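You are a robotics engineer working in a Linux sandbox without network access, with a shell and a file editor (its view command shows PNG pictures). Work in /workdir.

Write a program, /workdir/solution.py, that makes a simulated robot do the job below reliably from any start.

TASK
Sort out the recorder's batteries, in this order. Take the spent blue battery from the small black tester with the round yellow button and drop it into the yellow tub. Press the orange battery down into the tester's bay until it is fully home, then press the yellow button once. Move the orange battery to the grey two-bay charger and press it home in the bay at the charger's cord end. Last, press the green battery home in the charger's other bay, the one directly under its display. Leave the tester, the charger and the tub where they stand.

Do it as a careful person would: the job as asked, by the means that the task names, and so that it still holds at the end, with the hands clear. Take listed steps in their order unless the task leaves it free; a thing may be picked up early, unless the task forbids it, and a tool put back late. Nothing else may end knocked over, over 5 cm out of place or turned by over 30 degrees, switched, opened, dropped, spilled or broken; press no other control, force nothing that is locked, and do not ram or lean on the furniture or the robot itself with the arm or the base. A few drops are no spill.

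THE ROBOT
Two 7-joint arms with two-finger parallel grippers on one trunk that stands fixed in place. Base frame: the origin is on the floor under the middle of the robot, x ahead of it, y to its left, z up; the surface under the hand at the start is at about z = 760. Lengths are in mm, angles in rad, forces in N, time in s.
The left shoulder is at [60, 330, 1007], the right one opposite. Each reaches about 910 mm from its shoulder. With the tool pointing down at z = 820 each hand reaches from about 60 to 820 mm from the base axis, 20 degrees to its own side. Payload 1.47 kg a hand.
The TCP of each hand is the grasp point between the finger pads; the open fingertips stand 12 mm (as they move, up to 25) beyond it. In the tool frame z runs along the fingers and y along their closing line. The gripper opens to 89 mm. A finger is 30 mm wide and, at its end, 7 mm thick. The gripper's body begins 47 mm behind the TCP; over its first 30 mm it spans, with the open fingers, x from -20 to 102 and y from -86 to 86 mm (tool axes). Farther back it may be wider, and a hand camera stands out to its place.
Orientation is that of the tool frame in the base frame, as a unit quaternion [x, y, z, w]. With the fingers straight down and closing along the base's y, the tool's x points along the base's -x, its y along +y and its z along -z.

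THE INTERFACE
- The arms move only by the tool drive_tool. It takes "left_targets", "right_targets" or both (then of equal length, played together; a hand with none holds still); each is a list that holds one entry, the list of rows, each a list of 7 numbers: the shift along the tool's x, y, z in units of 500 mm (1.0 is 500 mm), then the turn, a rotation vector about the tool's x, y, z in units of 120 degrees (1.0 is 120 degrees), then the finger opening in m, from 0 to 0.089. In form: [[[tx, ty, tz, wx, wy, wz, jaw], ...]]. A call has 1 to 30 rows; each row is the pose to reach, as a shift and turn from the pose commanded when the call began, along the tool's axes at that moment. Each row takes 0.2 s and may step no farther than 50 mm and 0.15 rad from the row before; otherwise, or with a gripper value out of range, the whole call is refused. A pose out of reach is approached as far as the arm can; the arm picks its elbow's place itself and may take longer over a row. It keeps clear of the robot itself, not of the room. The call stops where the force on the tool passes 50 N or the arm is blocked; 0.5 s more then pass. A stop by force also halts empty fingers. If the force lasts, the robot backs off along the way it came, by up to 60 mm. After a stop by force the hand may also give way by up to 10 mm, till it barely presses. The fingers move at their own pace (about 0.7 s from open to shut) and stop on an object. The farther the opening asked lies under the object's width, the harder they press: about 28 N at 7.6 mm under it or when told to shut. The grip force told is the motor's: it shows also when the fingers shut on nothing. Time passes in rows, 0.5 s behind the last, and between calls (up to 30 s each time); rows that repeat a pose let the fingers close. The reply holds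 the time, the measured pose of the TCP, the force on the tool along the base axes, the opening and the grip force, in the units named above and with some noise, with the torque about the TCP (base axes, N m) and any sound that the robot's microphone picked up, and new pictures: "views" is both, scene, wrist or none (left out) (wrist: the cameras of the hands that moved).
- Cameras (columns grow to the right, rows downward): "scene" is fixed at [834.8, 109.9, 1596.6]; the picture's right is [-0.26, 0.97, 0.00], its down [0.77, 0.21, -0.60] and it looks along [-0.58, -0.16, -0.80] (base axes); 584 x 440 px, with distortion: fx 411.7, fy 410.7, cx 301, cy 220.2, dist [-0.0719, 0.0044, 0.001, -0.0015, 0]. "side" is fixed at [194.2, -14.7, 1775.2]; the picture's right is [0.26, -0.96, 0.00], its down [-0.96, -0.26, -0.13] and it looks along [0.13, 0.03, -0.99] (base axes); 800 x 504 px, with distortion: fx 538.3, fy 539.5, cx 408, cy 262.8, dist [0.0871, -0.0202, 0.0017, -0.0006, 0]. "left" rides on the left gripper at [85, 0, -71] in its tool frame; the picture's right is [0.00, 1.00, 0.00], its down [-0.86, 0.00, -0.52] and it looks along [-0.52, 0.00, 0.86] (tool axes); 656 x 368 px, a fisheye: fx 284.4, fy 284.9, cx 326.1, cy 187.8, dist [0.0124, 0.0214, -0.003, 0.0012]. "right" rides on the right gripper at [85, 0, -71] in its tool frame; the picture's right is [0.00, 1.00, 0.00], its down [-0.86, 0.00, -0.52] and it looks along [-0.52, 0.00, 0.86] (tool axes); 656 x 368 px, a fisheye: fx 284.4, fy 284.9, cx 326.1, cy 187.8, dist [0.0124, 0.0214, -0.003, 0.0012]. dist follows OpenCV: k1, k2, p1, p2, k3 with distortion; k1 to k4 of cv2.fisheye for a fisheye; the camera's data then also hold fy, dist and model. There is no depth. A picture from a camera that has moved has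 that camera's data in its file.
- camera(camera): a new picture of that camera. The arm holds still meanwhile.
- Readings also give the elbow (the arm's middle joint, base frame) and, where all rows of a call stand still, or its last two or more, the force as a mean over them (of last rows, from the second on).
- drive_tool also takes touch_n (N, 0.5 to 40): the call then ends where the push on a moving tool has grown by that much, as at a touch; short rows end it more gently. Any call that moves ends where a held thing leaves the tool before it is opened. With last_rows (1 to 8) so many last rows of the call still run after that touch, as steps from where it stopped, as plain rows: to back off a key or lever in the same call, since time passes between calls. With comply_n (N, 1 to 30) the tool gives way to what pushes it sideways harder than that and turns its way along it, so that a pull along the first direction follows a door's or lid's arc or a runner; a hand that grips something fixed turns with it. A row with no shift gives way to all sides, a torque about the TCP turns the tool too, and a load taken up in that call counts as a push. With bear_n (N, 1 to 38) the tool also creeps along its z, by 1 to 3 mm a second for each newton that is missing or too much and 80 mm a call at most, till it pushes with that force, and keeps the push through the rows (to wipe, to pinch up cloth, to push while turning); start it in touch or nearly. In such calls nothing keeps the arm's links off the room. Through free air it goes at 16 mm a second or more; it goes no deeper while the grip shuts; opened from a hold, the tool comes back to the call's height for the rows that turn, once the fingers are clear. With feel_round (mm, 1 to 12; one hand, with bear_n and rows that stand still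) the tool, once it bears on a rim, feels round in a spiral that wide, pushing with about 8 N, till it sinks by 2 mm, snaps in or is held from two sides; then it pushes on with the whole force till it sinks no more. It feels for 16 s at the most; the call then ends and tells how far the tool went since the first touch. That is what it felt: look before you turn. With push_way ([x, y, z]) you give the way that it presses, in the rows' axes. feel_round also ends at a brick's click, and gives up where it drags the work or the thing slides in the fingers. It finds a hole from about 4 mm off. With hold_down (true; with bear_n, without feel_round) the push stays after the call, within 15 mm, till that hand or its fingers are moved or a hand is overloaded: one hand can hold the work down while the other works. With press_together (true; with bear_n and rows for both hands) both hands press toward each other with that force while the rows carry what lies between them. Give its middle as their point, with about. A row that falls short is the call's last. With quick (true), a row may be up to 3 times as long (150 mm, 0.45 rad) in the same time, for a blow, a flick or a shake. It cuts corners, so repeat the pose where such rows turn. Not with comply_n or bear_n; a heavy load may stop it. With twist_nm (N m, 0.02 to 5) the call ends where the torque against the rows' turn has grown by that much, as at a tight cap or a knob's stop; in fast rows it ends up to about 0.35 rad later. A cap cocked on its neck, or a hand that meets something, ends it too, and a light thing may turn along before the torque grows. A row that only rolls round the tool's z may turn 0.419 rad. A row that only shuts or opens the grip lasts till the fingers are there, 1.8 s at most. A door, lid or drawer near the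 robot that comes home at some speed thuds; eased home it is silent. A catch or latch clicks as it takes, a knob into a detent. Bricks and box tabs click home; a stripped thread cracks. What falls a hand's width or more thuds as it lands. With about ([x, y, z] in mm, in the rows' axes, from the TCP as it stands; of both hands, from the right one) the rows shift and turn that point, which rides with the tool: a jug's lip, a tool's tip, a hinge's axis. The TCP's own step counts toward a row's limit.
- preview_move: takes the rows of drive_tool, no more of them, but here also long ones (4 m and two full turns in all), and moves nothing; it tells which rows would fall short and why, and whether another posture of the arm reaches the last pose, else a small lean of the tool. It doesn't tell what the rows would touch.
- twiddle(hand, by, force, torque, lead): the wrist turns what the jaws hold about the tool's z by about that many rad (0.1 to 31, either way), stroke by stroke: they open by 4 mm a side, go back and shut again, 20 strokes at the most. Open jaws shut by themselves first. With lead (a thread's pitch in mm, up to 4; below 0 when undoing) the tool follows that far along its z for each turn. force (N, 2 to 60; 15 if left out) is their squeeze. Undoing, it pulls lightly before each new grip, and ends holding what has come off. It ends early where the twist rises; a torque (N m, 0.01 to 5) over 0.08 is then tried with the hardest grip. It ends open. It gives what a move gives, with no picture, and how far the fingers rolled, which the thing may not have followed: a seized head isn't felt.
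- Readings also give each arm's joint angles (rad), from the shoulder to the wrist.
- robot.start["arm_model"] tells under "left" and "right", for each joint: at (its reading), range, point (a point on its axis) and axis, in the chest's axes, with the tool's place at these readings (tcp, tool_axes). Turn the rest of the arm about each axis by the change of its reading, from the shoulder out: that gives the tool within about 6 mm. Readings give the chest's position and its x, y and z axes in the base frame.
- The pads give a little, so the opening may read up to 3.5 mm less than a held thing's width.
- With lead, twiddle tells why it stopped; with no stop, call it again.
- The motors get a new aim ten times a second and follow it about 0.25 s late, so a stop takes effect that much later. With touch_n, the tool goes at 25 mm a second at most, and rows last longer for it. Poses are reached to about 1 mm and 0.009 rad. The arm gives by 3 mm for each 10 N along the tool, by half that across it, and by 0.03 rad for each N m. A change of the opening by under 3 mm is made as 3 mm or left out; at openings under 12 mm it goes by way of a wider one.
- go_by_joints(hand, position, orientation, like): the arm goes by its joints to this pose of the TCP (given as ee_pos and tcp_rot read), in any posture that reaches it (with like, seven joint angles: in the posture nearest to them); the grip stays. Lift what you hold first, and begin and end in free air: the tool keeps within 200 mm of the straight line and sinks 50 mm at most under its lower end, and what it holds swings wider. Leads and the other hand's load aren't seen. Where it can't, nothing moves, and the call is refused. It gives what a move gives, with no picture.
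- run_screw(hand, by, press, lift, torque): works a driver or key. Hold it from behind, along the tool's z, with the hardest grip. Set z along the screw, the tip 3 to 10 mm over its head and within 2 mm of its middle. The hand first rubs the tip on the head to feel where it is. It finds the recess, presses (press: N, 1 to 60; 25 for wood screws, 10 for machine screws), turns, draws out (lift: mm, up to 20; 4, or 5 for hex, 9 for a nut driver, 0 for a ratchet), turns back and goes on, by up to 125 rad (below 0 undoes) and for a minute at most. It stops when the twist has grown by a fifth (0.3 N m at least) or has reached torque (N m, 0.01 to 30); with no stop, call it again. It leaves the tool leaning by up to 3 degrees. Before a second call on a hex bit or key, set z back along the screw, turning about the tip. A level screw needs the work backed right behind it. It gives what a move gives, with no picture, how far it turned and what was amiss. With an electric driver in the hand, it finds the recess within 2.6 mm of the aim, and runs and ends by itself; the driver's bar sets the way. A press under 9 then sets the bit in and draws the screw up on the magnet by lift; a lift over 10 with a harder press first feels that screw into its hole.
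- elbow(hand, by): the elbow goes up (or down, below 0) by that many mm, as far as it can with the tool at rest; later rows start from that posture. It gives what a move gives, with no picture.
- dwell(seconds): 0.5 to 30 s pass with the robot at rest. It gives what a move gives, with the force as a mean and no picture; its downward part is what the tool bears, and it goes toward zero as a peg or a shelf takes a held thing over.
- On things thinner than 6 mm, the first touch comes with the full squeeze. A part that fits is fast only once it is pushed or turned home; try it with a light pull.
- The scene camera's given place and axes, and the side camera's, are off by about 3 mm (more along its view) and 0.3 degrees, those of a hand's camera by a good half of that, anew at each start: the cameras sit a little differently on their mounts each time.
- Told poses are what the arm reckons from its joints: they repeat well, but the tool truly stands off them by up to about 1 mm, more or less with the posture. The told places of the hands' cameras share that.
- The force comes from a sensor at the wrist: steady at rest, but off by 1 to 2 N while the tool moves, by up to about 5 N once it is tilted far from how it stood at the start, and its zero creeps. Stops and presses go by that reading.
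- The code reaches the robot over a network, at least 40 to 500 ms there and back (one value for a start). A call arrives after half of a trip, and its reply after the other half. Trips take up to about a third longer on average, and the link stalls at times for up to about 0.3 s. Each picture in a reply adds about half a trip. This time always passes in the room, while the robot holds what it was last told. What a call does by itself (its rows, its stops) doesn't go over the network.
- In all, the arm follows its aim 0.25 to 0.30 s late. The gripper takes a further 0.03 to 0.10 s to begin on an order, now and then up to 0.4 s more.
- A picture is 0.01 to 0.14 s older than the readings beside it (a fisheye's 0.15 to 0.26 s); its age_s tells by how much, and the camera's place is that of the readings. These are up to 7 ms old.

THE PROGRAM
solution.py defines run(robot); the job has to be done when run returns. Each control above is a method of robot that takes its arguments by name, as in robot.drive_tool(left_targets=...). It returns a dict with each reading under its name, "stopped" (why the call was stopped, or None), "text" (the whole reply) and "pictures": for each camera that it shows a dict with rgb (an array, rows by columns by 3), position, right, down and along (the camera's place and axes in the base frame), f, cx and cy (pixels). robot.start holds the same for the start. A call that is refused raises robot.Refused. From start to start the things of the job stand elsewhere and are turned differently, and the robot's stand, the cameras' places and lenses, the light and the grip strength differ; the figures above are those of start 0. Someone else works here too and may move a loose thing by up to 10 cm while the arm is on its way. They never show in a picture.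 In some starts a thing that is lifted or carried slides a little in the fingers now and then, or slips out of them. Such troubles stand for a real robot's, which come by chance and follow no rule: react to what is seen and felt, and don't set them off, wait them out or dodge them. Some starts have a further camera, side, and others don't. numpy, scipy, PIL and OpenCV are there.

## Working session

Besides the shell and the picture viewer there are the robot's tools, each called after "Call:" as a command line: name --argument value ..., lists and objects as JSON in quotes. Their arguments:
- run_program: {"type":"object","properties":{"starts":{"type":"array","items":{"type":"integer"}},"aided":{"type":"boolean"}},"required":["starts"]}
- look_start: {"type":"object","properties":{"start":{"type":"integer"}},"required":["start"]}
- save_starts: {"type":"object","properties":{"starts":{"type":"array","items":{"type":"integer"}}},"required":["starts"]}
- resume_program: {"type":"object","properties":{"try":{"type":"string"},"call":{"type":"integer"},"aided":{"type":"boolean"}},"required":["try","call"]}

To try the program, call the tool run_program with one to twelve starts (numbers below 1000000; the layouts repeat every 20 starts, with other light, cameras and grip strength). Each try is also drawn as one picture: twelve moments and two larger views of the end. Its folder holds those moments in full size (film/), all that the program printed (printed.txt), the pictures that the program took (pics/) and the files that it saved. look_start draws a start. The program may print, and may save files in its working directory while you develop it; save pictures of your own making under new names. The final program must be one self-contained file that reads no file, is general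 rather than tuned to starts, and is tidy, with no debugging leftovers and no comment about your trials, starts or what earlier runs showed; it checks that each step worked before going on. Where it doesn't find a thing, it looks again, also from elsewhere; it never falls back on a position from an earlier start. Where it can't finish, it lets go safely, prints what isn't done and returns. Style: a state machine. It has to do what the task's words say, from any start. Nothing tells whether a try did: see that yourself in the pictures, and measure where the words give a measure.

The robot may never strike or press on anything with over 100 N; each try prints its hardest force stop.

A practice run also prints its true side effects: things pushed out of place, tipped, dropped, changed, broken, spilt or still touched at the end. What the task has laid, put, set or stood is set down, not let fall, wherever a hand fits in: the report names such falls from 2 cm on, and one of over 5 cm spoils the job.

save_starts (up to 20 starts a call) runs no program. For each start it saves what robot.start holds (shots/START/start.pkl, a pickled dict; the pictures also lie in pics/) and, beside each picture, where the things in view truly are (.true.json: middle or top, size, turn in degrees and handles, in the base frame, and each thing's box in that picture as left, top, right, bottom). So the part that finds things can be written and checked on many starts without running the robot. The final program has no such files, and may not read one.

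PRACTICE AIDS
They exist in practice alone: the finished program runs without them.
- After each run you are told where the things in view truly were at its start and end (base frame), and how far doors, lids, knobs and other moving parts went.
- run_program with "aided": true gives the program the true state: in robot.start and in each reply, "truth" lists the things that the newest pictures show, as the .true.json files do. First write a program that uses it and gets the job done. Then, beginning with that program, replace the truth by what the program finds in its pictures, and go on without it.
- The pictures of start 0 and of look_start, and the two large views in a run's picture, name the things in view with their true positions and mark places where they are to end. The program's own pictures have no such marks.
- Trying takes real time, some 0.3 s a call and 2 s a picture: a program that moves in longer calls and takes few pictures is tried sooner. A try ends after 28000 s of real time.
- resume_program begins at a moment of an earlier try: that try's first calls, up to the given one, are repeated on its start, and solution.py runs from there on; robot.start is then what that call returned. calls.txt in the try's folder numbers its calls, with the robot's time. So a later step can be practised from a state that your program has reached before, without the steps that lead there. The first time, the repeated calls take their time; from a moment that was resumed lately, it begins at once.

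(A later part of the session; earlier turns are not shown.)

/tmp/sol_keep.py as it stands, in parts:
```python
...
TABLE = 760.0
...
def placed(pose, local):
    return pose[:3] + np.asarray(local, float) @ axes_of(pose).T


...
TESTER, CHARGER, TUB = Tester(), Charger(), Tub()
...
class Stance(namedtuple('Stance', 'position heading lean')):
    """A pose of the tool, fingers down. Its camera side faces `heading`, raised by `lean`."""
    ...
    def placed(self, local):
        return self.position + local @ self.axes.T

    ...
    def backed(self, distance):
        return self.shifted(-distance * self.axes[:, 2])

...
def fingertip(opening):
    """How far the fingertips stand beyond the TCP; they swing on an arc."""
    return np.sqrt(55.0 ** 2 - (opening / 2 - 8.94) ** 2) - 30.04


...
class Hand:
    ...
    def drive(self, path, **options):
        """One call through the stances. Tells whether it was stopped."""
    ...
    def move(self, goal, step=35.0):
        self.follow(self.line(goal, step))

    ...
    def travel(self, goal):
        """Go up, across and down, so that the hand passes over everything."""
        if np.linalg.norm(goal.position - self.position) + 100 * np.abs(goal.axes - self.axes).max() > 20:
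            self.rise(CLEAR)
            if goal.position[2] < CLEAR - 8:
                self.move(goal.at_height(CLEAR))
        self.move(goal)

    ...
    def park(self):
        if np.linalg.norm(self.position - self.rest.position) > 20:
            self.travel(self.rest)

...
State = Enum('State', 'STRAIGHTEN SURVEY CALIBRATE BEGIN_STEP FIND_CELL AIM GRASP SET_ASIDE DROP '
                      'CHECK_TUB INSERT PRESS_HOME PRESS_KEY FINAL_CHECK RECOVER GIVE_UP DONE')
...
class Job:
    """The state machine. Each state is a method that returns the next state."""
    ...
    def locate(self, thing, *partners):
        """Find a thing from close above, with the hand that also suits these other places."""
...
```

```bash
cd /workdir; ls; ls src dev; wc -l src/*; cat build.sh; cat src/a_head.py src/d_hand.py
```

```text
__pycache__
build.sh
dev
lg.sh
pics
runs
shots
solution.py
src
src_v019
st.sh
start0
summ.py
v
dev:
debug.py
ds.py
e1.py
e2.py
e3.py
e4.py
e5.py
e6.py
e7.py
e8.py
faults.py
keytest.py
kin.py
lib0.py
lib1.py
mont.py
rp.py
sub.py
t2.py
t3.py
t4.py
t5.py
t6.py
t_cell.py
t_fit.py
t_held.py
t_marg.py
t_rank.py
t_search.py
t_tub.py
vis0.py

src:
a_head.py
b_vision.py
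c_things.py
d_hand.py
e_plan.py
f_job.py
   22 src/a_head.py
  278 src/b_vision.py
  197 src/c_things.py
  232 src/d_hand.py
  167 src/e_plan.py
  430 src/f_job.py
 1326 total
#!/bin/sh
cd /workdir; cat src/a_head.py src/b_vision.py src/c_things.py src/d_hand.py src/e_plan.py src/f_job.py "$@" > solution.py
python -m py_compile solution.py && wc -l solution.py
"""Sort out the recorder's batteries: spent cell to the tub, test one cell, charge two.

Lengths are in mm, angles in rad, forces in N, all in the base frame unless told otherwise.
A thing's pose is [x, y, z, yaw, pitch]; its own axes are u (toward the plus end of a
cell or bay), v (to the left of u) and w (up).
"""
from collections import Counter, namedtuple
from contextlib import suppress
from enum import Enum
from itertools import product

import cv2
import numpy as np
from scipy.ndimage import gaussian_filter1d, grey_closing, grey_opening
from scipy.spatial.transform import Rotation

TABLE = 760.0
MIDDLE = np.array([520.0, 0.0, TABLE])
UP = np.array([0.0, 0.0, 1.0])
CLEAR = 905.0                   # a height of the TCP at which the hand passes over everything
LOW = 835.0                     # the height of the TCP at which a cell is carried over bare table
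CAMERA = np.array([85.0, 0.0, -71.0])


# ---------------------------------------------------------------- the hands

class Trouble(Exception):
    """A step did not work."""


class Slipped(Trouble):
    """The held cell has left the fingers."""


class OutOfReach(Trouble):
    """The arm does not get to a pose."""


class Lost(Trouble):
    """A thing is nowhere to be seen."""


class Stance(namedtuple('Stance', 'position heading lean')):
    """A pose of the tool, fingers down. Its camera side faces `heading`, raised by `lean`."""

    @property
    def axes(self):
        return Rotation.from_euler('ZXY', [self.heading, np.pi, self.lean]).as_matrix()

    def placed(self, local):
        return self.position + local @ self.axes.T

    def shifted(self, shift):
        return self._replace(position=self.position + shift)

    def backed(self, distance):
        return self.shifted(-distance * self.axes[:, 2])

    def at_height(self, z):
        return self._replace(position=np.r_[self.position[:2], z])


def looking_at(point, z, heading, lean):
    """The stance at height z that has a point well in its picture, clear of the fingers."""
    axes = Stance(point[:3], heading, lean).axes
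    camera, sight = axes @ CAMERA, axes @ [-0.26, 0.0, 1.0]
    return Stance(point[:3] - camera + sight * (z + camera[2] - point[2]) / sight[2], heading, lean)


def fingertip(opening):
    """How far the fingertips stand beyond the TCP; they swing on an arc."""
    return np.sqrt(55.0 ** 2 - (opening / 2 - 8.94) ** 2) - 30.04


class Linkage:
    """An arm's kinematics, to tell beforehand what it reaches and how its wrist stands there."""

    def __init__(self, start, side):
        model = start['arm_model'][side]
        chest, origin = np.array(start['chest axes']), np.array(start['chest position'])
        self.rest, self.limits = np.array(model['at']), np.array(model['range'])
        self.points = np.array(model['point']) @ chest + origin
        self.pivots = unit(np.array(model['axis']) @ chest)
        self.sense = np.sign(self.pivots[0, 2])
        self.tcp = np.array(model['tcp']) @ chest + origin
        self.tool = Rotation.from_matrix((np.array(model['tool_axes']) @ chest).T).as_matrix()

    def forward(self, joints):
        turn, shift, pivots, points = np.eye(3), np.zeros(3), [], []
        steps = Rotation.from_rotvec(self.pivots * (joints - self.rest)[:, None]).as_matrix()
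        for pivot, point, step in zip(self.pivots, self.points, steps):
            pivots.append(turn @ pivot)
            points.append(turn @ point + shift)
            shift, turn = shift + turn @ (point - step @ point), turn @ step
        tcp, pivots = turn @ self.tcp + shift, np.array(pivots)
        return tcp, turn @ self.tool, np.vstack([np.cross(pivots, tcp - points).T / 300, pivots.T])

    def solve(self, stance):
        """Joint angles for a stance with the elbow upright, or None."""
        ahead, aside, _ = stance.position - self.points[0]
        bearing, axes = np.arctan2(aside, ahead), stance.axes
        joints = np.array([self.sense * bearing, 0, 0, 2, 0, 1.2, self.sense * wrap(bearing - stance.heading)])
        for _ in range(30):
            tcp, tool, jacobian = self.forward(joints)
            error = np.r_[(stance.position - tcp) / 300,
                          Rotation.from_matrix(axes @ tool.T).as_rotvec(), -joints[2]]
            if np.abs(error).max() < 2e-3:
                joints[6] = wrap(joints[6])
                inside = (joints > self.limits[:, 0]) & (joints < self.limits[:, 1])
                return joints if inside[:6].all() else None
            jacobian = np.vstack([jacobian, np.eye(7)[2]])
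            step = np.linalg.solve(jacobian.T @ jacobian + 1e-4 * np.eye(7), jacobian.T @ error)
            joints += step * min(1.0, 0.4 / np.abs(step).max())
        return None


class Hand:
    """One arm with its gripper and camera. Every move starts from the measured pose."""

    def __init__(self, robot, side):
        self.robot, self.side = robot, side
        self.linkage = Linkage(robot.start, side)
        self.shoulder = self.linkage.points[0]
        self.rest = Stance(np.array([330.0, np.sign(self.shoulder[1]) * 350, 1050.0]), 0.0, 0.0)
        self.mount, self.hold = None, None
        self.read(robot.start)
        self.jaw = min(self.width, 89.0)

    def read(self, reply):
        self.reply = reply
        self.position = np.array(reply[f'{self.side}_ee_pos'], float)
        self.axes = Rotation.from_quat(reply[f'{self.side}_tcp_rot']).as_matrix()
        self.joints = np.array(reply[f'{self.side}_joint angles'], float)
        self.width = reply[f'{self.side}_width']
        if self.hold and self.width < 8:
            self.hold = None
            raise Slipped('the battery slipped out of the fingers')

    @property
    def stance(self):
        heading = np.arctan2(self.axes[0, 1], -self.axes[1, 1])
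        return Stance(self.position, heading, np.arcsin(self.axes[2, 0]))

    def distance(self, point):
        return np.linalg.norm(point[:2] - self.shoulder[:2])

    def bearing(self, point):
        """The heading at which the wrist stands mid-range over this point."""
        return np.arctan2(point[1] - self.shoulder[1], point[0] - self.shoulder[0])

    def reaches(self, stance, spare=0.3):
        """Whether the arm gets to a stance, with this much of the wrist's turn to spare."""
        joints = self.linkage.solve(stance)
        return joints is not None and abs(joints[6]) < self.linkage.limits[6, 1] - spare

    def easiest(self, stance_at):
        """The stance, among those of any heading, that is reached with the least strain."""
        def strain(stance):
            cramped = max(0.0, 330 - self.distance(stance.position)) / 40
            twist = abs(wrap(stance.heading - self.bearing(stance.position)))
            return cramped ** 2 + twist + 0.5 * abs(wrap(stance.heading - self.stance.heading))

        for stance in sorted(map(stance_at, np.radians(np.arange(0, 360, 20))), key=strain):
            if self.reaches(stance):
                return stance
        raise OutOfReach(f'the {self.side} arm does not reach there')

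    def turn_to(self, stance):
        """The change of heading that leads to a stance without passing the wrist's stop."""
        turn = wrap(stance.heading - self.stance.heading)
        joints = self.linkage.solve(stance)
        if joints is None:
            return turn
        wanted = (self.joints[6] - joints[6]) * self.linkage.sense
        return turn + 2 * np.pi * round((wanted - turn) / (2 * np.pi))

    def line(self, goal, step, count=None):
        """Stances along the straight way to `goal`: `count`, or else at most `step` apart."""
        here, turn = self.stance, self.turn_to(goal)
        shift, tilt = goal.position - here.position, goal.lean - here.lean
        count = count or int(max(np.linalg.norm(shift) / step, np.hypot(turn, tilt) / 0.135)) + 1
        return [Stance(here.position + shift * k, here.heading + turn * k, here.lean + tilt * k)
                for k in np.arange(1, count + 1) / count]

    def drive(self, path, **options):
        """One call through the stances. Tells whether it was stopped."""
        rows = [[*self.axes.T @ (stance.position - self.position) / 500,
                 *Rotation.from_matrix(self.axes.T @ stance.axes).as_rotvec() * 1.5 / np.pi,
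                 self.jaw / 1000] for stance in path]
        targets = {f'{self.side}_targets': [np.array(rows).tolist()]}
        self.read(self.robot.drive_tool(**targets, **options))
        stopped = bool(self.reply['stopped'])
        if stopped and self.hold:
            self.wait(1.0)
        if not stopped and np.linalg.norm(path[-1].position - self.position) > 10:
            raise OutOfReach(f'the {self.side} arm fell short')
        return stopped

    def follow(self, path):
        for part in np.array_split(np.arange(len(path)), -(-len(path) // 22)):
            if self.drive([path[k] for k in part]):
                raise Trouble(f'the {self.side} arm was stopped')

    def move(self, goal, step=35.0):
        self.follow(self.line(goal, step))

    def rise(self, z):
        """Draw back along the fingers till the TCP is at least this high."""
        if self.position[2] < z - 3:
            here = self.stance
            self.move(here.backed((z - self.position[2]) / np.cos(here.lean)), 20.0)

    def travel(self, goal):
        """Go up, across and down, so that the hand passes over everything."""
        if np.linalg.norm(goal.position - self.position) + 100 * np.abs(goal.axes - self.axes).max() > 20:
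            self.rise(CLEAR)
            if goal.position[2] < CLEAR - 8:
                self.move(goal.at_height(CLEAR))
        self.move(goal)

    def straighten(self):
        """Go to rest by the joints, which sets the elbow upright and unwinds the wrist."""
        self.rise(CLEAR + 60)
        self.read(self.robot.go_by_joints(
            hand=self.side, position=self.rest.position.tolist(),
            orientation=Rotation.from_matrix(self.rest.axes).as_quat().tolist(),
            like=self.linkage.solve(self.rest).tolist()))

    def park(self):
        if np.linalg.norm(self.position - self.rest.position) > 20:
            self.travel(self.rest)

    def feel(self, goal, force, slow):
        """Advance to `goal`, slowly for the last `slow` mm. Tells whether something pushed back."""
        near = goal.backed(slow)
        path = self.line(near, 25.0) if (near.position - self.position) @ goal.axes[:, 2] > 1 else []
        path += [goal.backed(back) for back in np.linspace(slow, 0, int(slow / 1.2) + 1)[1:]]
        return self.drive(path, touch_n=force)

    def grip(self, jaw):
        self.jaw = jaw
        self.drive([self.stance] * 5)

    def release(self, jaw):
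        self.hold = None
        self.grip(jaw)

    def wait(self, seconds):
        self.read(self.robot.dwell(seconds=seconds))

    def look(self):
        """A picture from the hand's camera, taken once the arm is at rest."""
        self.wait(0.5)
        return View(self.robot.camera(camera=self.side)['pictures'][self.side], self.mount)
```

```bash
cd /workdir; cat src/f_job.py
```

```text
# ---------------------------------------------------------------- the job

State = Enum('State', 'STRAIGHTEN SURVEY CALIBRATE BEGIN_STEP FIND_CELL AIM GRASP SET_ASIDE DROP '
                      'CHECK_TUB INSERT PRESS_HOME PRESS_KEY FINAL_CHECK RECOVER GIVE_UP DONE')
Step = namedtuple('Step', 'cell goal bay words')
STEPS = (Step(BLUE, TUB, None, 'drop the blue battery into the tub'),
         Step(ORANGE, TESTER, 'bay', 'press the orange battery home in the tester'),
         Step(None, TESTER, None, 'press the yellow button once'),
         Step(ORANGE, CHARGER, 'cord bay', 'press the orange battery home at the cord end'),
         Step(GREEN, CHARGER, 'display bay', 'press the green battery home under the display'))
LOOKOUTS = [np.array([x, y, TABLE]) for x, y in product((380, 660), (-300, 0, 300))]
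KEY_DEPTHS = (4.0, 8.0, 12.0)     # how far the arm aims past the button's stop; it gives like a spring
MOST_VISITS = 16


class Job:
    """The state machine. Each state is a method that returns the next state."""

    def __init__(self, robot):
        self.robot, self.table = robot, Table()
        self.hands = [Hand(robot, 'right'), Hand(robot, 'left')]
        self.hand = self.hands[0]
        self.first_views = [View(picture) for picture in robot.start['pictures'].values()]
        self.todo, self.visits = list(STEPS), Counter()
        self.view = self.grip = None
        self.barred, self.dropped = [], False
        self.aims = self.insertions = self.presses = self.rechecks = 0

    def run(self):
        state = State.STRAIGHTEN
        while state is not State.DONE:
            self.visits[state] += 1
            if self.visits[state] > MOST_VISITS:
                state = State.GIVE_UP
            try:
                state = getattr(self, state.name.lower())()
            except (Trouble, self.robot.Refused) as trouble:
                print(f'{state.name}: {trouble}')
                if isinstance(trouble, Slipped):
                    self.table.poses[self.step.cell] = np.r_[self.hand.position[:2], TABLE + 8, 0, 0]
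                if isinstance(trouble, Lost) and self.visits[State.RECOVER] > 2:
                    state = State.GIVE_UP
                elif isinstance(trouble, OutOfReach) and state is not State.STRAIGHTEN:
                    state = State.STRAIGHTEN
                else:
                    state = State.RECOVER

    @property
    def step(self):
        return self.todo[0]

    def seat(self, step):
        return step.goal.seat(self.table.poses[step.goal], step.bay) if step.bay else None

    def is_in_bay(self, step):
        pose, seat = self.table.poses[step.cell], self.seat(step)
        return np.linalg.norm(pose[:2] - seat[:2]) < 4 and abs(wrap(pose[3] - seat[3])) < 0.12

    def step_done(self):
        self.todo.pop(0)
        self.visits.clear()
        return State.BEGIN_STEP

    # ------------------------------------------------------------ looking and moving

    def use(self, hand):
        for other in self.hands:
            if other is not hand:
                other.park()
        self.hand = hand

    def use_nearest(self, *points):
        if not self.hand.hold:
            self.use(min(self.hands, key=lambda hand: max(map(hand.distance, points))
                         - 40 * (hand is self.hand)))

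    def look_over(self, point, z=CLEAR, lean=0.25):
        self.hand.travel(self.hand.easiest(lambda heading: looking_at(point, z, heading, lean)))
        self.view = self.hand.look()
        return self.view

    def fixed_views(self):
        return [View(self.robot.camera(camera=name)['pictures'][name])
                for name in ('scene', 'side') if name in self.robot.start['pictures']]

    def outlooks(self, near):
        """Fresh pictures of the whole table, in batches, beginning near a point."""
        for point in [near] + sorted(LOOKOUTS, key=lambda point: np.linalg.norm(point - near)):
            try:
                self.use_nearest(point)
                yield [self.look_over(point, 990, 0.45)]
            except OutOfReach:
                pass
            if point is near:
                self.hand.park()
                yield self.fixed_views()

    def hints(self, thing):
        """Places where a thing may be: where it was last seen, then where pictures suggest."""
        def suggested(views):
            found = [seen for view in views for seen in sightings(thing, view, MIDDLE, 450)]
            found.sort(key=lambda seen: -seen.score * seen.support)
            places = []
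            for seen in found:
                if seen.score * seen.support > 0.3 and all(
                        np.linalg.norm(seen.pose[:2] - place[:2]) > 60 for place in places):
                    places.append(seen.pose)
            return places

        near = self.table.poses.get(thing)
        hints = suggested(self.first_views)[:1] if near is None else [near]
        yield from hints
        for views in self.outlooks(np.r_[hints[0][:2], TABLE] if hints else MIDDLE):
            yield from suggested(views)[:2]

    def locate(self, thing, *partners):
        """Find a thing from close above, with the hand that also suits these other places."""
        for hint in self.hints(thing):
            try:
                self.use_nearest(hint, *partners)
                if self.table.spot(thing, self.look_over(hint), hint):
                    return self.table.poses[thing]
            except OutOfReach:
                pass
        raise Lost(f'the {thing.name} is not to be seen')

    def carry(self, goal):
        """Carry the held cell over a stance, no higher than the things on the way ask for."""
        hand = self.hand
        hand.rise(LOW)
        way = self.table.low_way(hand.line(goal, 15), hand.width, self.step.cell)
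        if way[0].position[2] > hand.position[2] + 15:
            hand.rise(way[0].position[2])
        elif way[0].position[2] < hand.position[2] - 15:
            hand.move(hand.stance.at_height(way[0].position[2]), 20)
        hand.follow([stance.at_height(low.position[2])
                     for stance, low in zip(hand.line(goal, 15, len(way)), way)])

    def sees_goal(self):
        """Look at the step's goal. Tells whether it stands where it was believed to."""
        goal = self.step.goal
        believed, self.view = self.table.poses[goal], self.hand.look()
        if not self.table.spot(goal, self.view, believed):
            self.locate(goal)
        moved = self.table.poses[goal] - believed
        return np.linalg.norm(moved[:2]) < 12 and (goal is TUB or abs(wrap(moved[3])) < 0.2)

    def measure_hold(self):
        """Note where the cell truly sits in the fingers, in case it has slid.

        The picture only shows a shift across its line of sight; a large one counts as downward.
        """
        hand, cell, taken = self.hand, self.step.cell, self.grip.hold
        expected = taken.pose(hand.stance)
        slope = (CAMERA - taken.offset)[0] / (CAMERA - taken.offset)[2]
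        best = 0.55
        for sunk in (0, 3, -3, 6, 9):
            found = fit(cell, [self.view], expected - np.r_[0, 0, sunk, 0, 0],
                        (1.0, 1.5, 3, 0.03, 0.03), (4, 2.5, 1.5))
            x, y, z = hand.stance.axes.T @ (found.pose - expected)[:3]
            across = x - z * slope
            merit = found.support * min(1, likeness(cell, self.view, found.pose)) - 0.03 * abs(across)
            if merit > best:
                best, x = merit, np.clip(0.6 * across, -2.0, 1.2)
                hand.hold = taken._replace(offset=taken.offset + [x, y, (x - across) / slope])

    def lay_down(self):
        """Set the held cell down on a bare part of the table."""
        hand, cell = self.hand, self.step.cell
        pose = self.table.free_place(cell, hand, self.table.poses[self.step.goal])
        stance = hand.hold.stance(pose)
        self.carry(stance)
        hand.feel(stance.backed(-3), 3.0, 14)
        self.table.poses[cell] = pose
        hand.release(hand.width + 10)
        hand.rise(CLEAR)

    # ------------------------------------------------------------ the states

    def straighten(self):
        for hand in sorted(self.hands, key=lambda hand: hand is not self.hand):
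            hand.straighten()
        return State.RECOVER if self.table.poses else State.SURVEY

    def survey(self):
        for thing in (CHARGER, TESTER, TUB):
            if thing not in self.table.poses:
                self.locate(thing)
        self.table.poses[BLUE] = TESTER.seat(self.table.poses[TESTER], 'bay')
        return State.CALIBRATE

    def calibrate(self):
        """Find how a hand's camera sits on its mount, by looking at the charger from all round."""
        waiting = [hand for hand in self.hands if hand.mount is None]
        if not waiting:
            return State.BEGIN_STEP
        self.use(self.hand if self.hand in waiting else waiting[0])
        hand, pose, views, points = self.hand, self.table.poses[CHARGER], [], []
        for turn, z, lean in ((-1.6, 870, 0.1), (0, 930, 0.25), (1.6, 870, 0.1), (0, 870, 0)):
            turn += 0.25 * np.sin(2 * self.visits[State.CALIBRATE])
            stance = looking_at(pose, z, hand.bearing(pose) + turn, lean)
            if hand.reaches(stance):
                hand.travel(stance)
                view = hand.look()
                if self.table.spot(CHARGER, view, pose, 30):
                    views.append(view)
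                    points.append(self.table.poses[CHARGER][:3])
        if len(views) >= 3:
            mount, disagreement = mount_from(views, points, TABLE + CHARGER.height)
            if disagreement < 0.9 + 0.1 * self.visits[State.CALIBRATE]:
                hand.mount = mount
                return State.CALIBRATE
        self.locate(CHARGER)
        return State.CALIBRATE

    def begin_step(self):
        if not self.todo:
            return State.FINAL_CHECK
        self.barred = []
        return State.FIND_CELL if self.step.cell else State.PRESS_KEY

    def find_cell(self):
        step, table = self.step, self.table
        try:
            pose = self.locate(step.cell, table.poses[step.goal])
        except Lost:
            if step.goal is TUB and self.dropped:
                return self.step_done()
            raise
        table.clearings, self.aims = [], 0
        table.note(self.view)
        table.settle(step.cell, pose)
        for other in (BLUE, ORANGE, GREEN):
            if other is not step.cell and table.spot(other, self.view, pose):
                table.settle(other, table.poses[other])
        if step.goal is TUB and np.linalg.norm(pose[:2] - table.poses[TUB][:2]) < 35:
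            return self.step_done()
        return State.PRESS_HOME if step.bay and self.is_in_bay(step) else State.AIM

    def aim(self):
        """Choose a grip, go over it and look again, till the choice stands."""
        hand, cell, table = self.hand, self.step.cell, self.table
        if not self.aims:
            for view in self.fixed_views():
                table.note(view)
        self.grip = table.best_grip(cell, hand, self.seat(self.step), self.barred)
        ready = self.grip.stance.backed(110)
        if self.aims and (self.aims > 2 or np.abs(ready.axes - hand.axes).max() < 0.08):
            return State.GRASP
        self.aims += 1
        hand.travel(ready)
        believed, view = table.poses[cell], hand.look()
        table.note(view)
        found = fit(cell, [self.view, view], believed, (5, 5, 6, 0.15, 0.05), (5, 2.5, 1.5))
        if found.support >= 0.7 and likeness(cell, view, found.pose) >= 0.2:
            table.settle(cell, found.pose)
        elif table.spot(cell, view, believed, 30):
            table.settle(cell, table.poses[cell])
        elif found.support < 0.4 or likeness(cell, view, found.pose) < 0.2:
            return State.FIND_CELL
        self.visits[State.AIM] -= 1
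        return State.AIM

    def grasp(self):
        hand, grip = self.hand, self.grip
        if grip.cost > 200:
            self.barred.append(grip.stance)
            raise Trouble(f'there is no room for the fingers at the {self.step.cell.name}')
        hand.jaw = grip.opening
        hand.travel(grip.stance.backed(110))
        hand.feel(grip.stance.backed(-4 if grip.resting else 0), 4.0, 14)
        short = (grip.stance.position - hand.position) @ grip.stance.axes[:, 2]
        if short > 2.5:
            self.barred.append(grip.stance)
            raise Trouble('something is in the way of the fingers')
        hand.grip(0)
        if not -4.5 < hand.width - grip.hold.width < 2:
            hand.grip(grip.opening)
            raise Trouble(f'the fingers missed the {self.step.cell.name}')
        short = (grip.stance.position - hand.position) @ grip.stance.axes[:, 2]
        hand.hold = grip.hold._replace(offset=grip.hold.offset + short * UP)
        self.grip, self.insertions = grip._replace(hold=hand.hold), 0
        hand.rise(LOW)
        return self.delivery()

    def delivery(self):
        if self.step.goal is TUB:
            return State.DROP
        return State.INSERT if self.grip.direct else State.SET_ASIDE

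    def set_aside(self):
        self.lay_down()
        self.barred = []
        return State.FIND_CELL

    def drop(self):
        hand = self.hand
        over = hand.easiest(lambda heading: Stance(np.r_[self.table.poses[TUB][:2], CLEAR], heading, 0))
        self.carry(over)
        if not self.sees_goal():
            return State.DROP
        over = over._replace(position=np.r_[self.table.poses[TUB][:2], 885])
        hand.move(over)
        if hand.feel(over.at_height(840), 3.0, 3) and hand.position[2] > 850:
            raise Trouble('the battery does not go into the tub')
        hand.release(hand.width + 5)
        self.dropped, self.table.poses[BLUE] = True, np.r_[over.position[:2], TABLE + 11, 0, 0]
        hand.grip(30)
        hand.rise(CLEAR)
        return State.CHECK_TUB

    def check_tub(self):
        pose = self.locate(TUB)
        return self.step_done() if TUB.shows_blue(self.view, pose) else State.FIND_CELL

    def insert(self):
        """Lower the cell into its bay, trying a little farther along it where it meets the rim."""
        hand, step = self.hand, self.step
        heading = hand.hold.stance(self.seat(step)).heading
        lookout = Stance(self.table.poses[step.goal][:3] + 65 * UP, heading, 0)
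        lookout = lookout.shifted(-35 * lookout.axes[:, 0])
        askew = hand.width > Cell.length + 0.7 and self.visits[State.SET_ASIDE] < 2
        if askew or self.insertions >= 2 or not hand.reaches(lookout, 0.15):
            return State.SET_ASIDE
        self.carry(lookout)
        if hand.position[2] > lookout.position[2] + 3:
            hand.feel(lookout, 5.0, 3)
        if not self.sees_goal():
            return State.INSERT
        self.measure_hold()
        self.insertions += 1
        seat = self.seat(step)
        on_rim = hand.hold.stance(seat).backed(Cell.radius + Device.recess)
        sunk_in = on_rim.position[2] - 2.8 - max(0.0, hand.hold.offset[2] - self.grip.hold.offset[2])
        hand.move(on_rim.at_height(hand.position[2]), 20)
        for shift in (0, 0.9, -0.9, 0, 1.8, -1.8, 2.7, -2.7):
            trial = on_rim.shifted(shift * axes_of(seat)[:, 0])
            if hand.feel(trial.backed(4), 4.0, 3):
                raise Trouble('something is in the way over the bay')
            hand.move(trial.backed(3.5))
            hand.feel(trial.backed(-10), 2.5, 13.5)
            if hand.position[2] < sunk_in:
                self.table.poses[step.cell] = seat
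                hand.release(hand.width + 6)
                hand.rise(CLEAR)
                return State.FIND_CELL
            hand.move(trial.backed(5))
        return State.INSERT

    def press_home(self):
        """Press on the cell with shut fingers; their height then tells whether it is home."""
        hand, seat = self.hand, self.seat(self.step)
        home = Stance(seat[:3] + (Cell.radius + fingertip(0)) * UP, seat[3] - np.pi / 2, 0)
        hand.jaw = 0
        hand.travel(home.backed(30))
        hand.move(home.backed(9))
        force = 18.0 if self.visits[State.PRESS_HOME] < 3 else 32.0
        hand.feel(home.backed(-24), force, 33)
        proud = hand.position[2] - home.position[2]
        hand.rise(CLEAR)
        if proud < -3.3:
            raise Trouble(f'the {self.step.cell.name} is not in its bay')
        return self.step_done() if proud < 2.8 else State.AIM

    def press_key(self):
        """Press the button, and again only if there was neither a click nor a reading.

        The stroke goes by position: a hand that stops by touch eases off, and the button bounces.
        """
        pose, hand = self.locate(TESTER), self.hand
        if self.presses and TESTER.shows_reading(self.view, pose):
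            return self.step_done()
        if self.presses == len(KEY_DEPTHS):
            return State.GIVE_UP
        key = np.r_[placed(pose, (*TESTER.key, 0))[:2], TABLE + TESTER.height + fingertip(0)]
        down = Stance(key, pose[3] - np.pi / 2, 0)
        hand.jaw = 0
        hand.travel(down.backed(30))
        hand.move(down.backed(7))
        depth = KEY_DEPTHS[self.presses]
        self.presses += 1
        hand.drive([down.backed(back) for back in (3, -1, -depth, -depth, 5, 15)])
        if 'click' in hand.reply['text']:
            return self.step_done()
        return State.PRESS_KEY

    def final_check(self):
        """See that both cells still lie in the charger, and take the hands away."""
        self.look_over(self.table.poses[CHARGER])
        self.table.note(self.view)
        for step in STEPS[-2:]:
            if not self.table.spot(step.cell, self.view, self.seat(step), 30) or not self.is_in_bay(step):
                self.todo.append(step)
        if self.todo:
            self.rechecks += 1
            return State.BEGIN_STEP if self.rechecks < 3 else State.GIVE_UP
        for hand in self.hands:
            hand.park()
        print('The job is done.')
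        return State.DONE

    def recover(self):
        self.hand.rise(LOW if self.hand.hold else CLEAR)
        self.hand.wait(1.5)
        if any(hand.mount is None for hand in self.hands):
            return State.SURVEY
        if not self.todo:
            return State.FINAL_CHECK
        if self.hand.hold:
            return self.delivery()
        if self.step.goal is TUB:
            return State.CHECK_TUB
        return State.FIND_CELL if self.step.cell else State.PRESS_KEY

    def give_up(self):
        for step in self.todo:
            print(f'Not done: {step.words}.')
        if self.hand.hold:
            with suppress(Trouble, self.robot.Refused):
                self.lay_down()
        for hand in self.hands:
            with suppress(Trouble, self.robot.Refused):
                hand.park()
        return State.DONE


def run(robot):
    Job(robot).run()
```

```bash
cd /workdir; cat src/e_plan.py; cat dev/debug.py dev/faults.py dev/keytest.py
```

```text
# ---------------------------------------------------------------- keeping clear

class Hold(namedtuple('Hold', 'offset turn width')):
    """How a cell sits in the fingers: its middle in tool axes, its yaw less the heading."""

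    def stance(self, pose, lean=0.0):
        """The stance that has the cell at this pose."""
        stance = Stance(pose[:3], pose[3] - self.turn, lean)
        return stance.shifted(-stance.axes @ self.offset)

    def pose(self, stance):
        return np.r_[stance.placed(self.offset), stance.heading + self.turn, 0.0]


Grip = namedtuple('Grip', 'cost stance hold opening resting direct')
FINGER = ((0, 7), (10, 8.5), (20, 10), (30, 12), (41, 17.5), (50, 24), (61, 34), (77, 42))
BODY = np.array([*product(range(-20, 105, 15), (-35, 0, 35), [-47]),
                 *product((-40, 40), (-55, 0, 55), [-80])])


def finger_points(opening, margin=0.0, profile=FINGER):
    """Points on both fingers, in tool axes."""
    return np.array([(x, sign * (opening / 2 + share * (thickness + margin)), fingertip(opening) - rise)
                     for (rise, thickness), x, sign, share
                     in product(profile, np.linspace(-15 - margin, 15 + margin, 4), (-1, 1), (0.2, 1))])


def bare_wood(view):
    red, green, blue = np.moveaxis(cv2.blur(view.rgb, (3, 3)) + 8, -1, 0)
    wood = (red > 1.31 * green) & (red > green + 10) & (green < 2.6 * blue + 0.6 * (red - green))
    return cv2.erode(wood.astype(np.float32), np.ones((3, 3)))


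class Table:
    """Where the job's things are, and which room the latest pictures show to be empty."""

    def __init__(self):
        self.poses, self.clearings = {}, []

    def spot(self, thing, view, centre, half=110.0):
        """Look for a thing at and round a pose, and note where it is if it is there."""
        for seen in sightings(thing, view, centre, half, [centre]):
            if seen.score >= thing.sure[0] and seen.support >= thing.sure[1]:
                self.poses[thing] = seen.pose
                return True
        return False

    def settle(self, cell, pose):
        """Note a cell's pose, at the height of the table or of a bay if it lies there."""
        z = pose[2] if pose[2] > TABLE + cell.radius + 4 else TABLE + cell.radius
        for device in (TESTER, CHARGER):
            for bay in device.bays:
                seat = device.seat(self.poses[device], bay)
                if np.linalg.norm(pose[:2] - seat[:2]) < 4 and abs(np.sin(pose[3] - seat[3])) < 0.12:
                    z = seat[2]
        self.poses[cell] = np.r_[pose[:2], z, pose[3], 0.0]

    def note(self, view):
        """Take in what a picture shows of the bare table and of the things that stand on it."""
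        self.clearings.append((view, bare_wood(view)))
        for thing in (TUB, TESTER, CHARGER):
            if thing in self.poses and view.grain(self.poses[thing][:3]) < 1.2:
                self.spot(thing, view, self.poses[thing])

    def top(self, points, margin, cell):
        """The height of the known things under these points, apart from one cell."""
        top = np.full(len(points), TABLE)
        for thing, pose in self.poses.items():
            if thing is not cell:
                u, v, _ = ((points - pose[:3]) @ axes_of(pose)).T
                top = np.maximum(top, thing.top(pose, u, v, margin))
        return top

    def crowding(self, stance, opening, cell):
        """How far the hand reaches into known things, and how much unseen room it takes.

        A point is surely in empty room if some picture shows bare wood behind it.
        """
        clash = 0.0
        for part, gap in ((finger_points(opening), 0.0), (BODY, 6.0)):
            points = stance.placed(part)
            clash += np.maximum(self.top(points, 2.5, cell) + gap - points[:, 2], 0).sum()
        points = stance.placed(np.vstack([finger_points(opening, 3.0), BODY]))
        top, empty = self.top(points, 6.0, cell), np.zeros(len(points))
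        for view, wood in self.clearings:
            empty = np.fmax(empty, view.sample(points[None], wood)[0])
        unseen = (1 - empty) * np.clip((TABLE + 95 - points[:, 2]) / 60, 0, 1) * (top < TABLE + 1)
        return clash, 1.2 * unseen.sum() + 0.6 * np.sum(top > points[:, 2])

    def low_way(self, path, opening, cell):
        """The path again, at heights that just clear what stands along it."""
        def clearing_height(stance):
            for z in np.arange(LOW, CLEAR - 15, 15):
                clash, doubt = self.crowding(stance.at_height(z - 12), opening + 14, cell)
                if clash < 3 and doubt < 8:
                    return z
            return CLEAR - 10

        heights = np.array([clearing_height(stance) for stance in path])
        heights[-1] = max(heights[-1], path[-1].position[2])
        rows = np.arange(len(path))
        heights = (heights - 15 * np.maximum(np.abs(rows[:, None] - rows) - 1, 0)).max(1)
        return [stance.at_height(z) for stance, z in zip(path, heights)]

    def grips(self, cell):
        """Ways to take a cell, by its ends or by its sides, with what speaks against each."""
        pose, ends, sides = self.poses[cell], Cell.length, 2 * Cell.radius
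        options = [(ends, *rest) for rest in product(
            (np.pi / 2, -np.pi / 2), (0, 0.2, -0.2, 0.4, -0.4, 0.6), (0, 6, -6, 11, -11), (62, 57))]
        options += [(sides, *rest) for rest in product((0, np.pi), [0], (0, 10, -10), (32, 22))]
        for width, turn, lean, slide, opening in options:
            wanted, slack = (1.7, 5.7) if width == ends else (4.0, 3.0)
            hold = Hold(np.array([slide, 0, fingertip(width) - wanted]), turn, width)
            stance = hold.stance(pose, lean)
            tips = stance.placed(np.vstack([finger_points(jaw, profile=FINGER[:1])
                                            for jaw in (opening, width)]))
            lack = (self.top(tips, 2.5, cell) + 0.3 - tips[:, 2]).max() / np.cos(lean)
            back = np.clip(lack, 0, 9)
            stance, hold = stance.backed(back), hold._replace(offset=hold.offset + back * UP)
            clash, doubt = self.crowding(stance, opening, cell)
            cost = (20 * clash + doubt + 2 * back + 30 * max(0.0, back - slack)
                    + 8 * abs(lean) + 0.3 * abs(slide) + 2 * (opening < width + 9) + 3 * (turn < 0))
            yield Grip(cost, stance, hold, opening, lack > -1, width == ends and abs(slide) < 7)

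    def suits(self, hold, cell, hand, seat):
        """Whether a hold brings the cell to this seat, its fingers off the cell in the next bay."""
        stance = hold.stance(seat)
        return hand.reaches(stance) and all(
            np.linalg.norm(stance.position[:2] - pose[:2]) > 19 for thing, pose in self.poses.items()
            if isinstance(thing, Cell) and thing is not cell)

    def best_grip(self, cell, hand, seat, barred):
        """The best grip in reach. One that cannot bring the cell to `seat` costs a regrip."""
        best = None
        for grip in sorted(self.grips(cell), key=lambda grip: grip.cost):
            if best and best.cost <= grip.cost:
                break
            direct = seat is None or grip.direct and self.suits(grip.hold, cell, hand, seat)
            cost = grip.cost + 30 * (not direct) + 25 * sum(
                abs(wrap(grip.stance.heading - stance.heading)) < 0.5
                and abs(grip.stance.lean - stance.lean) < 0.3 for stance in barred)
            if (not best or cost < best.cost) and all(
                    hand.reaches(grip.stance.backed(back)) for back in (0, 120)):
                best = grip._replace(cost=cost, direct=direct)
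        if not best:
            raise OutOfReach(f'the {cell.name} is out of reach')
        return best

    def free_place(self, cell, hand, toward):
        """A bare place to lay the held cell, turned so that it is easy to take by its ends."""
        places = []
        for x, y in product(np.arange(380, 681, 20), np.arange(-300, 301, 20)):
            point = np.array([x, y, TABLE + Cell.radius])
            yaw = hand.bearing(point) + hand.hold.turn - wrap(hand.hold.turn - np.pi / 2) / 2
            pose = np.r_[point, yaw, 0]
            regrip = Hold(fingertip(Cell.length) * UP, np.pi / 2, Cell.length).stance(pose)
            cost = (np.linalg.norm(point[:2] - hand.position[:2]) + np.linalg.norm(point[:2] - toward[:2])) / 80
            for stance, opening in ((hand.hold.stance(pose), 10), (regrip, 45), (regrip, 85)):
                clash, doubt = self.crowding(stance.backed(2), opening, cell)
                cost += 20 * clash + doubt
            places.append((cost, pose))
        for _, pose in sorted(places, key=lambda place: place[0]):
            if hand.reaches(hand.hold.stance(pose)):
                return pose
        raise OutOfReach('there is no free place in reach')


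# ---- development only
import time as _t
np.set_printoptions(precision=1, suppress=True, linewidth=220)
_log = open('log.txt', 'w')
def L(*a): print(*a, file=_log, flush=True)
def _wrap_state(name):
    f = getattr(Job, name)
    def g(self):
        L(f"== {name} t={self.hand.reply['clock']:.0f} {self.hand.side} todo={len(self.todo)}")
        return f(self)
    setattr(Job, name, g)
for _s in State:
    if _s is not State.DONE: _wrap_state(_s.name.lower())
_drive = Hand.drive
def _d(self, path, **o):
    try:
        return _drive(self, path, **o)
    finally:
        r = self.reply; g = path[-1]
        extra = [l for l in r['text'].split('\n') if l.startswith('heard') or 'reach' in l]
        L(f"   {self.side[0]} {len(path)} zmax {max(s.position[2] for s in path):.0f} to {g.position} h{np.degrees(wrap(g.heading)):.0f} l{g.lean:.2f} err {self.position-g.position} w{self.width} q {self.joints[[0,2,6]]}", o or '', (r['stopped'] or '')[:90], *extra)
Hand.drive = _d
_sight = sightings
def sightings(thing, view, centre, half, g=()):
    t = _t.time(); S = _sight(thing, view, centre, half, g)
    L(f'   see {thing.name} {half} {_t.time()-t:.1f}s', *[f'{s.pose[:3]} {np.degrees(s.pose[3]):.1f} s{s.score:.2f} u{s.support:.2f};' for s in S[:2]])
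    return S
_fit = fit
def fit(thing, views, pose, spread, reaches):
    f = _fit(thing, views, pose, spread, reaches)
    if len(views) > 1: L(f'   fit {thing.name} {f.pose[:3]} {np.degrees(f.pose[3:])} u{f.support:.2f} like {likeness(thing, views[-1], f.pose):.2f}')
    if spread[0] == 1.0: L(f'      held {axes_of(pose).T @ (f.pose[:3]-pose[:3])} z {f.pose[2]:.1f} u{f.support:.2f} like {likeness(thing, views[-1], f.pose):.2f}')
    return f
_mf = mount_from
def mount_from(*a):
    m, d = _mf(*a); L('   mount', m*[1,1,1,1e3,1e3,1e3], f'{d:.2f}'); return m, d
_bg = Table.best_grip
def _b(self, *a):
    t = _t.time(); g = _bg(self, *a)
    L(f'   grip cost {g.cost:.1f} {g.stance.position} turn {np.degrees(g.hold.turn):.0f} lean {g.stance.lean} off {g.hold.offset} open {g.opening} rest {g.resting} direct {g.direct} {_t.time()-t:.1f}s')
    return g
Table.best_grip = _b
_mh = Job.measure_hold
def _m(self):
    a = self.hand.hold.offset; _mh(self); L('   hold', a, '->', self.hand.hold.offset)
Job.measure_hold = _m
_look = Hand.look
def _l(self):
    v = _look(self); L('   look'); return v
Hand.look = _l

_feel = Hand.feel
def _f(self, goal, force, slow):
    r = _feel(self, goal, force, slow)
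    if force == 2.5:
        job = _job[0]; seat = job.seat(job.step); p = self.hold.pose(self.stance)
        d = axes_of(seat).T @ (p[:3] - seat[:3])
        L(f'INS {self.side} {job.step.cell.name[:5]} {job.step.goal.name} u {d[0]:.2f} v {d[1]:.2f} w {d[2]:.2f} heldu {_job[1]:.2f} touched {r}')
    return r
Hand.feel = _f
_job = [None, 0]
def _m(self):
    _job[0] = self; hand = self.hand; a = hand.hold.offset; e = hand.hold.pose(hand.stance)
    _mh(self); L('   hold', a, '->', hand.hold.offset)
    _job[1] = hand.hold.offset[1]
Job.measure_hold = _m

_st = Hand.straighten
def _s2(self):
    t = self.reply['clock']; _st(self); L('   straight', self.side, self.joints, self.linkage.solve(self.rest), self.position, self.reply['stopped'], f"{self.reply['clock']-t:.1f}s")
Hand.straighten = _s2

_wait = Hand.wait
def _w(self, s):
    try: _wait(self, s)
    finally:
        for l in self.reply['text'].split('\n'):
            if l.startswith('heard'): L('   dwell', l)
Hand.wait = _w


# ---- development only: injected slips, no side camera
_run0 = run
_F = {}
def run(robot):
    rng = np.random.default_rng(int(abs(robot.start['pictures']['scene']['position'][0]) * 1000) + 1)
    _F.update(rng=rng, left=3)
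    if rng.random() < 0.5:
        robot.start['pictures'].pop('side', None); L('FAULT no side camera')
    _run0(robot)
_follow = Hand.follow
def _ff(self, path):
    rng = _F['rng']
    if self.hold and _F['left'] and len(path) >= 2 and rng.random() < (0.45 if len(path) > 5 else 0.12):
        _F['left'] -= 1
        k = rng.integers(1, len(path) + 1)
        part = path[max(0, k - 5):k]
        if k > 5: _follow(self, path[:k - 5])
        hold, self.hold, self.jaw = self.hold, None, self.width + 8
        self.drive(part)
        L(f'FAULT slip at {self.position}')
        self.grip(0)
        self.hold = hold
        self.wait(0.5)
        path = path[k:]
        if not path: return
    _follow(self, path)
Hand.follow = _ff

_ins = Job.insert
def _fi(self):
    hand, rng = self.hand, _F['rng']
    if _F['left'] and rng.random() < 0.3:
        _F['left'] -= 1
        seat = self.seat(self.step)
        off = axes_of(seat) @ np.r_[rng.choice([-1, 1]) * rng.uniform(2, 9), rng.uniform(-1, 1) * rng.choice([1, 12]), 0]
        st = hand.hold.stance(seat).backed(10).shifted(off)
        if hand.reaches(st):
            self.carry(st); hand.feel(st.backed(-3), 3, 8)
            L('FAULT rim release', off)
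            self.table.poses[self.step.cell] = seat
            hand.release(hand.width + 6); hand.rise(CLEAR)
            return State.FIND_CELL
    return _ins(self)
Job.insert = _fi


def _heard(hand):
    r = hand.reply
    return (' '.join(l for l in r['text'].split('\n') if l.startswith('heard')) or '-') + f" z{hand.position[2]:.1f} F{r[hand.side+'_force'][2]:.1f} {'ST' if r['stopped'] else ''}"
def _exp(self):
    pose, hand = self.locate(TESTER), self.hand
    key = np.r_[placed(pose, (*TESTER.key, 0))[:2], TABLE + TESTER.height + fingertip(0)]
    down = Stance(key, pose[3] - np.pi / 2, 0)
    hand.jaw = 0
    hand.travel(down.backed(30))
    out = open('key.txt', 'w')
    def P(*a): print(*a, file=out, flush=True)
    P('down', down.position)
    # slow steps: where does it click?
    hand.move(down.backed(5))
    for d in np.r_[np.arange(3, -4.1, -0.5), np.arange(-3.5, 4.1, 0.5)]:
        hand.drive([down.backed(d)] * 3); P('step', d, _heard(hand))
    for k in range(6):
        hand.move(down.backed(7))
        hand.feel(down.backed(-12), 8, 19); a = _heard(hand)
        hand.wait(1.0); b = _heard(hand)
        hand.move(down.backed(15)); P('split', a, '|', b, '|', _heard(hand))
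    for k in range(12):
        hand.move(down.backed(7))
        hand.feel(down.backed(-12), 8, 19, retreat=20); a = _heard(hand)
        hand.wait(1.0); P('last_rows', a, '|', _heard(hand))
    P(hand.reply['text'])
    for k in range(12):
        hand.move(down.backed(7))
        hand.drive([down.backed(d) for d in (3, -1, -4, -4, 5, 15)]); a = _heard(hand)
        hand.wait(1.0); P('plain', a, '|', _heard(hand))
    hand.park()
    return State.DONE
Job.begin_step = _exp
```

```bash
cd /workdir; cat > dev/keytest.py <<'EOF'


def _heard(hand):
    r = hand.reply
    return (' '.join(l for l in r['text'].split('\n') if l.startswith('heard')) or '-') + f" {'ST' if r['stopped'] else ''}"
PROFILES = {
 'slow1': (4, 3, 2, 1, 0, -1, -2, -3, 4, 15),
 'slow05': (3.5, 3, 2.5, 2, 1.5, 1, .5, 0, -.5, -1, -1.5, -2, -2.5, -3, 4, 15),
 'fast': (3, -1, -4, -4, 5, 15),
}
def _exp(self):
    out = open('key.txt', 'w')
    def P(*a): print(*a, file=out, flush=True)
    for rnd in range(4):
        pose, hand = self.locate(TESTER), self.hand
        key = np.r_[placed(pose, (*TESTER.key, 0))[:2], TABLE + TESTER.height + fingertip(0)]
        down = Stance(key, pose[3] - np.pi / 2, 0)
        hand.jaw = 0
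        hand.travel(down.backed(30))
        P('down', down.position, np.degrees(pose[3]), hand.side, hand.joints)
        for k in range(5):
            for name, prof in PROFILES.items():
                hand.move(down.backed(7))
                hand.drive([down.backed(d) for d in prof]); a = _heard(hand)
                P(name, a.count('click'), a)
    hand.park()
    return State.DONE
Job.begin_step = _exp
EOF
./build.sh dev/debug.py dev/keytest.py
```

```text
1435 solution.py
```

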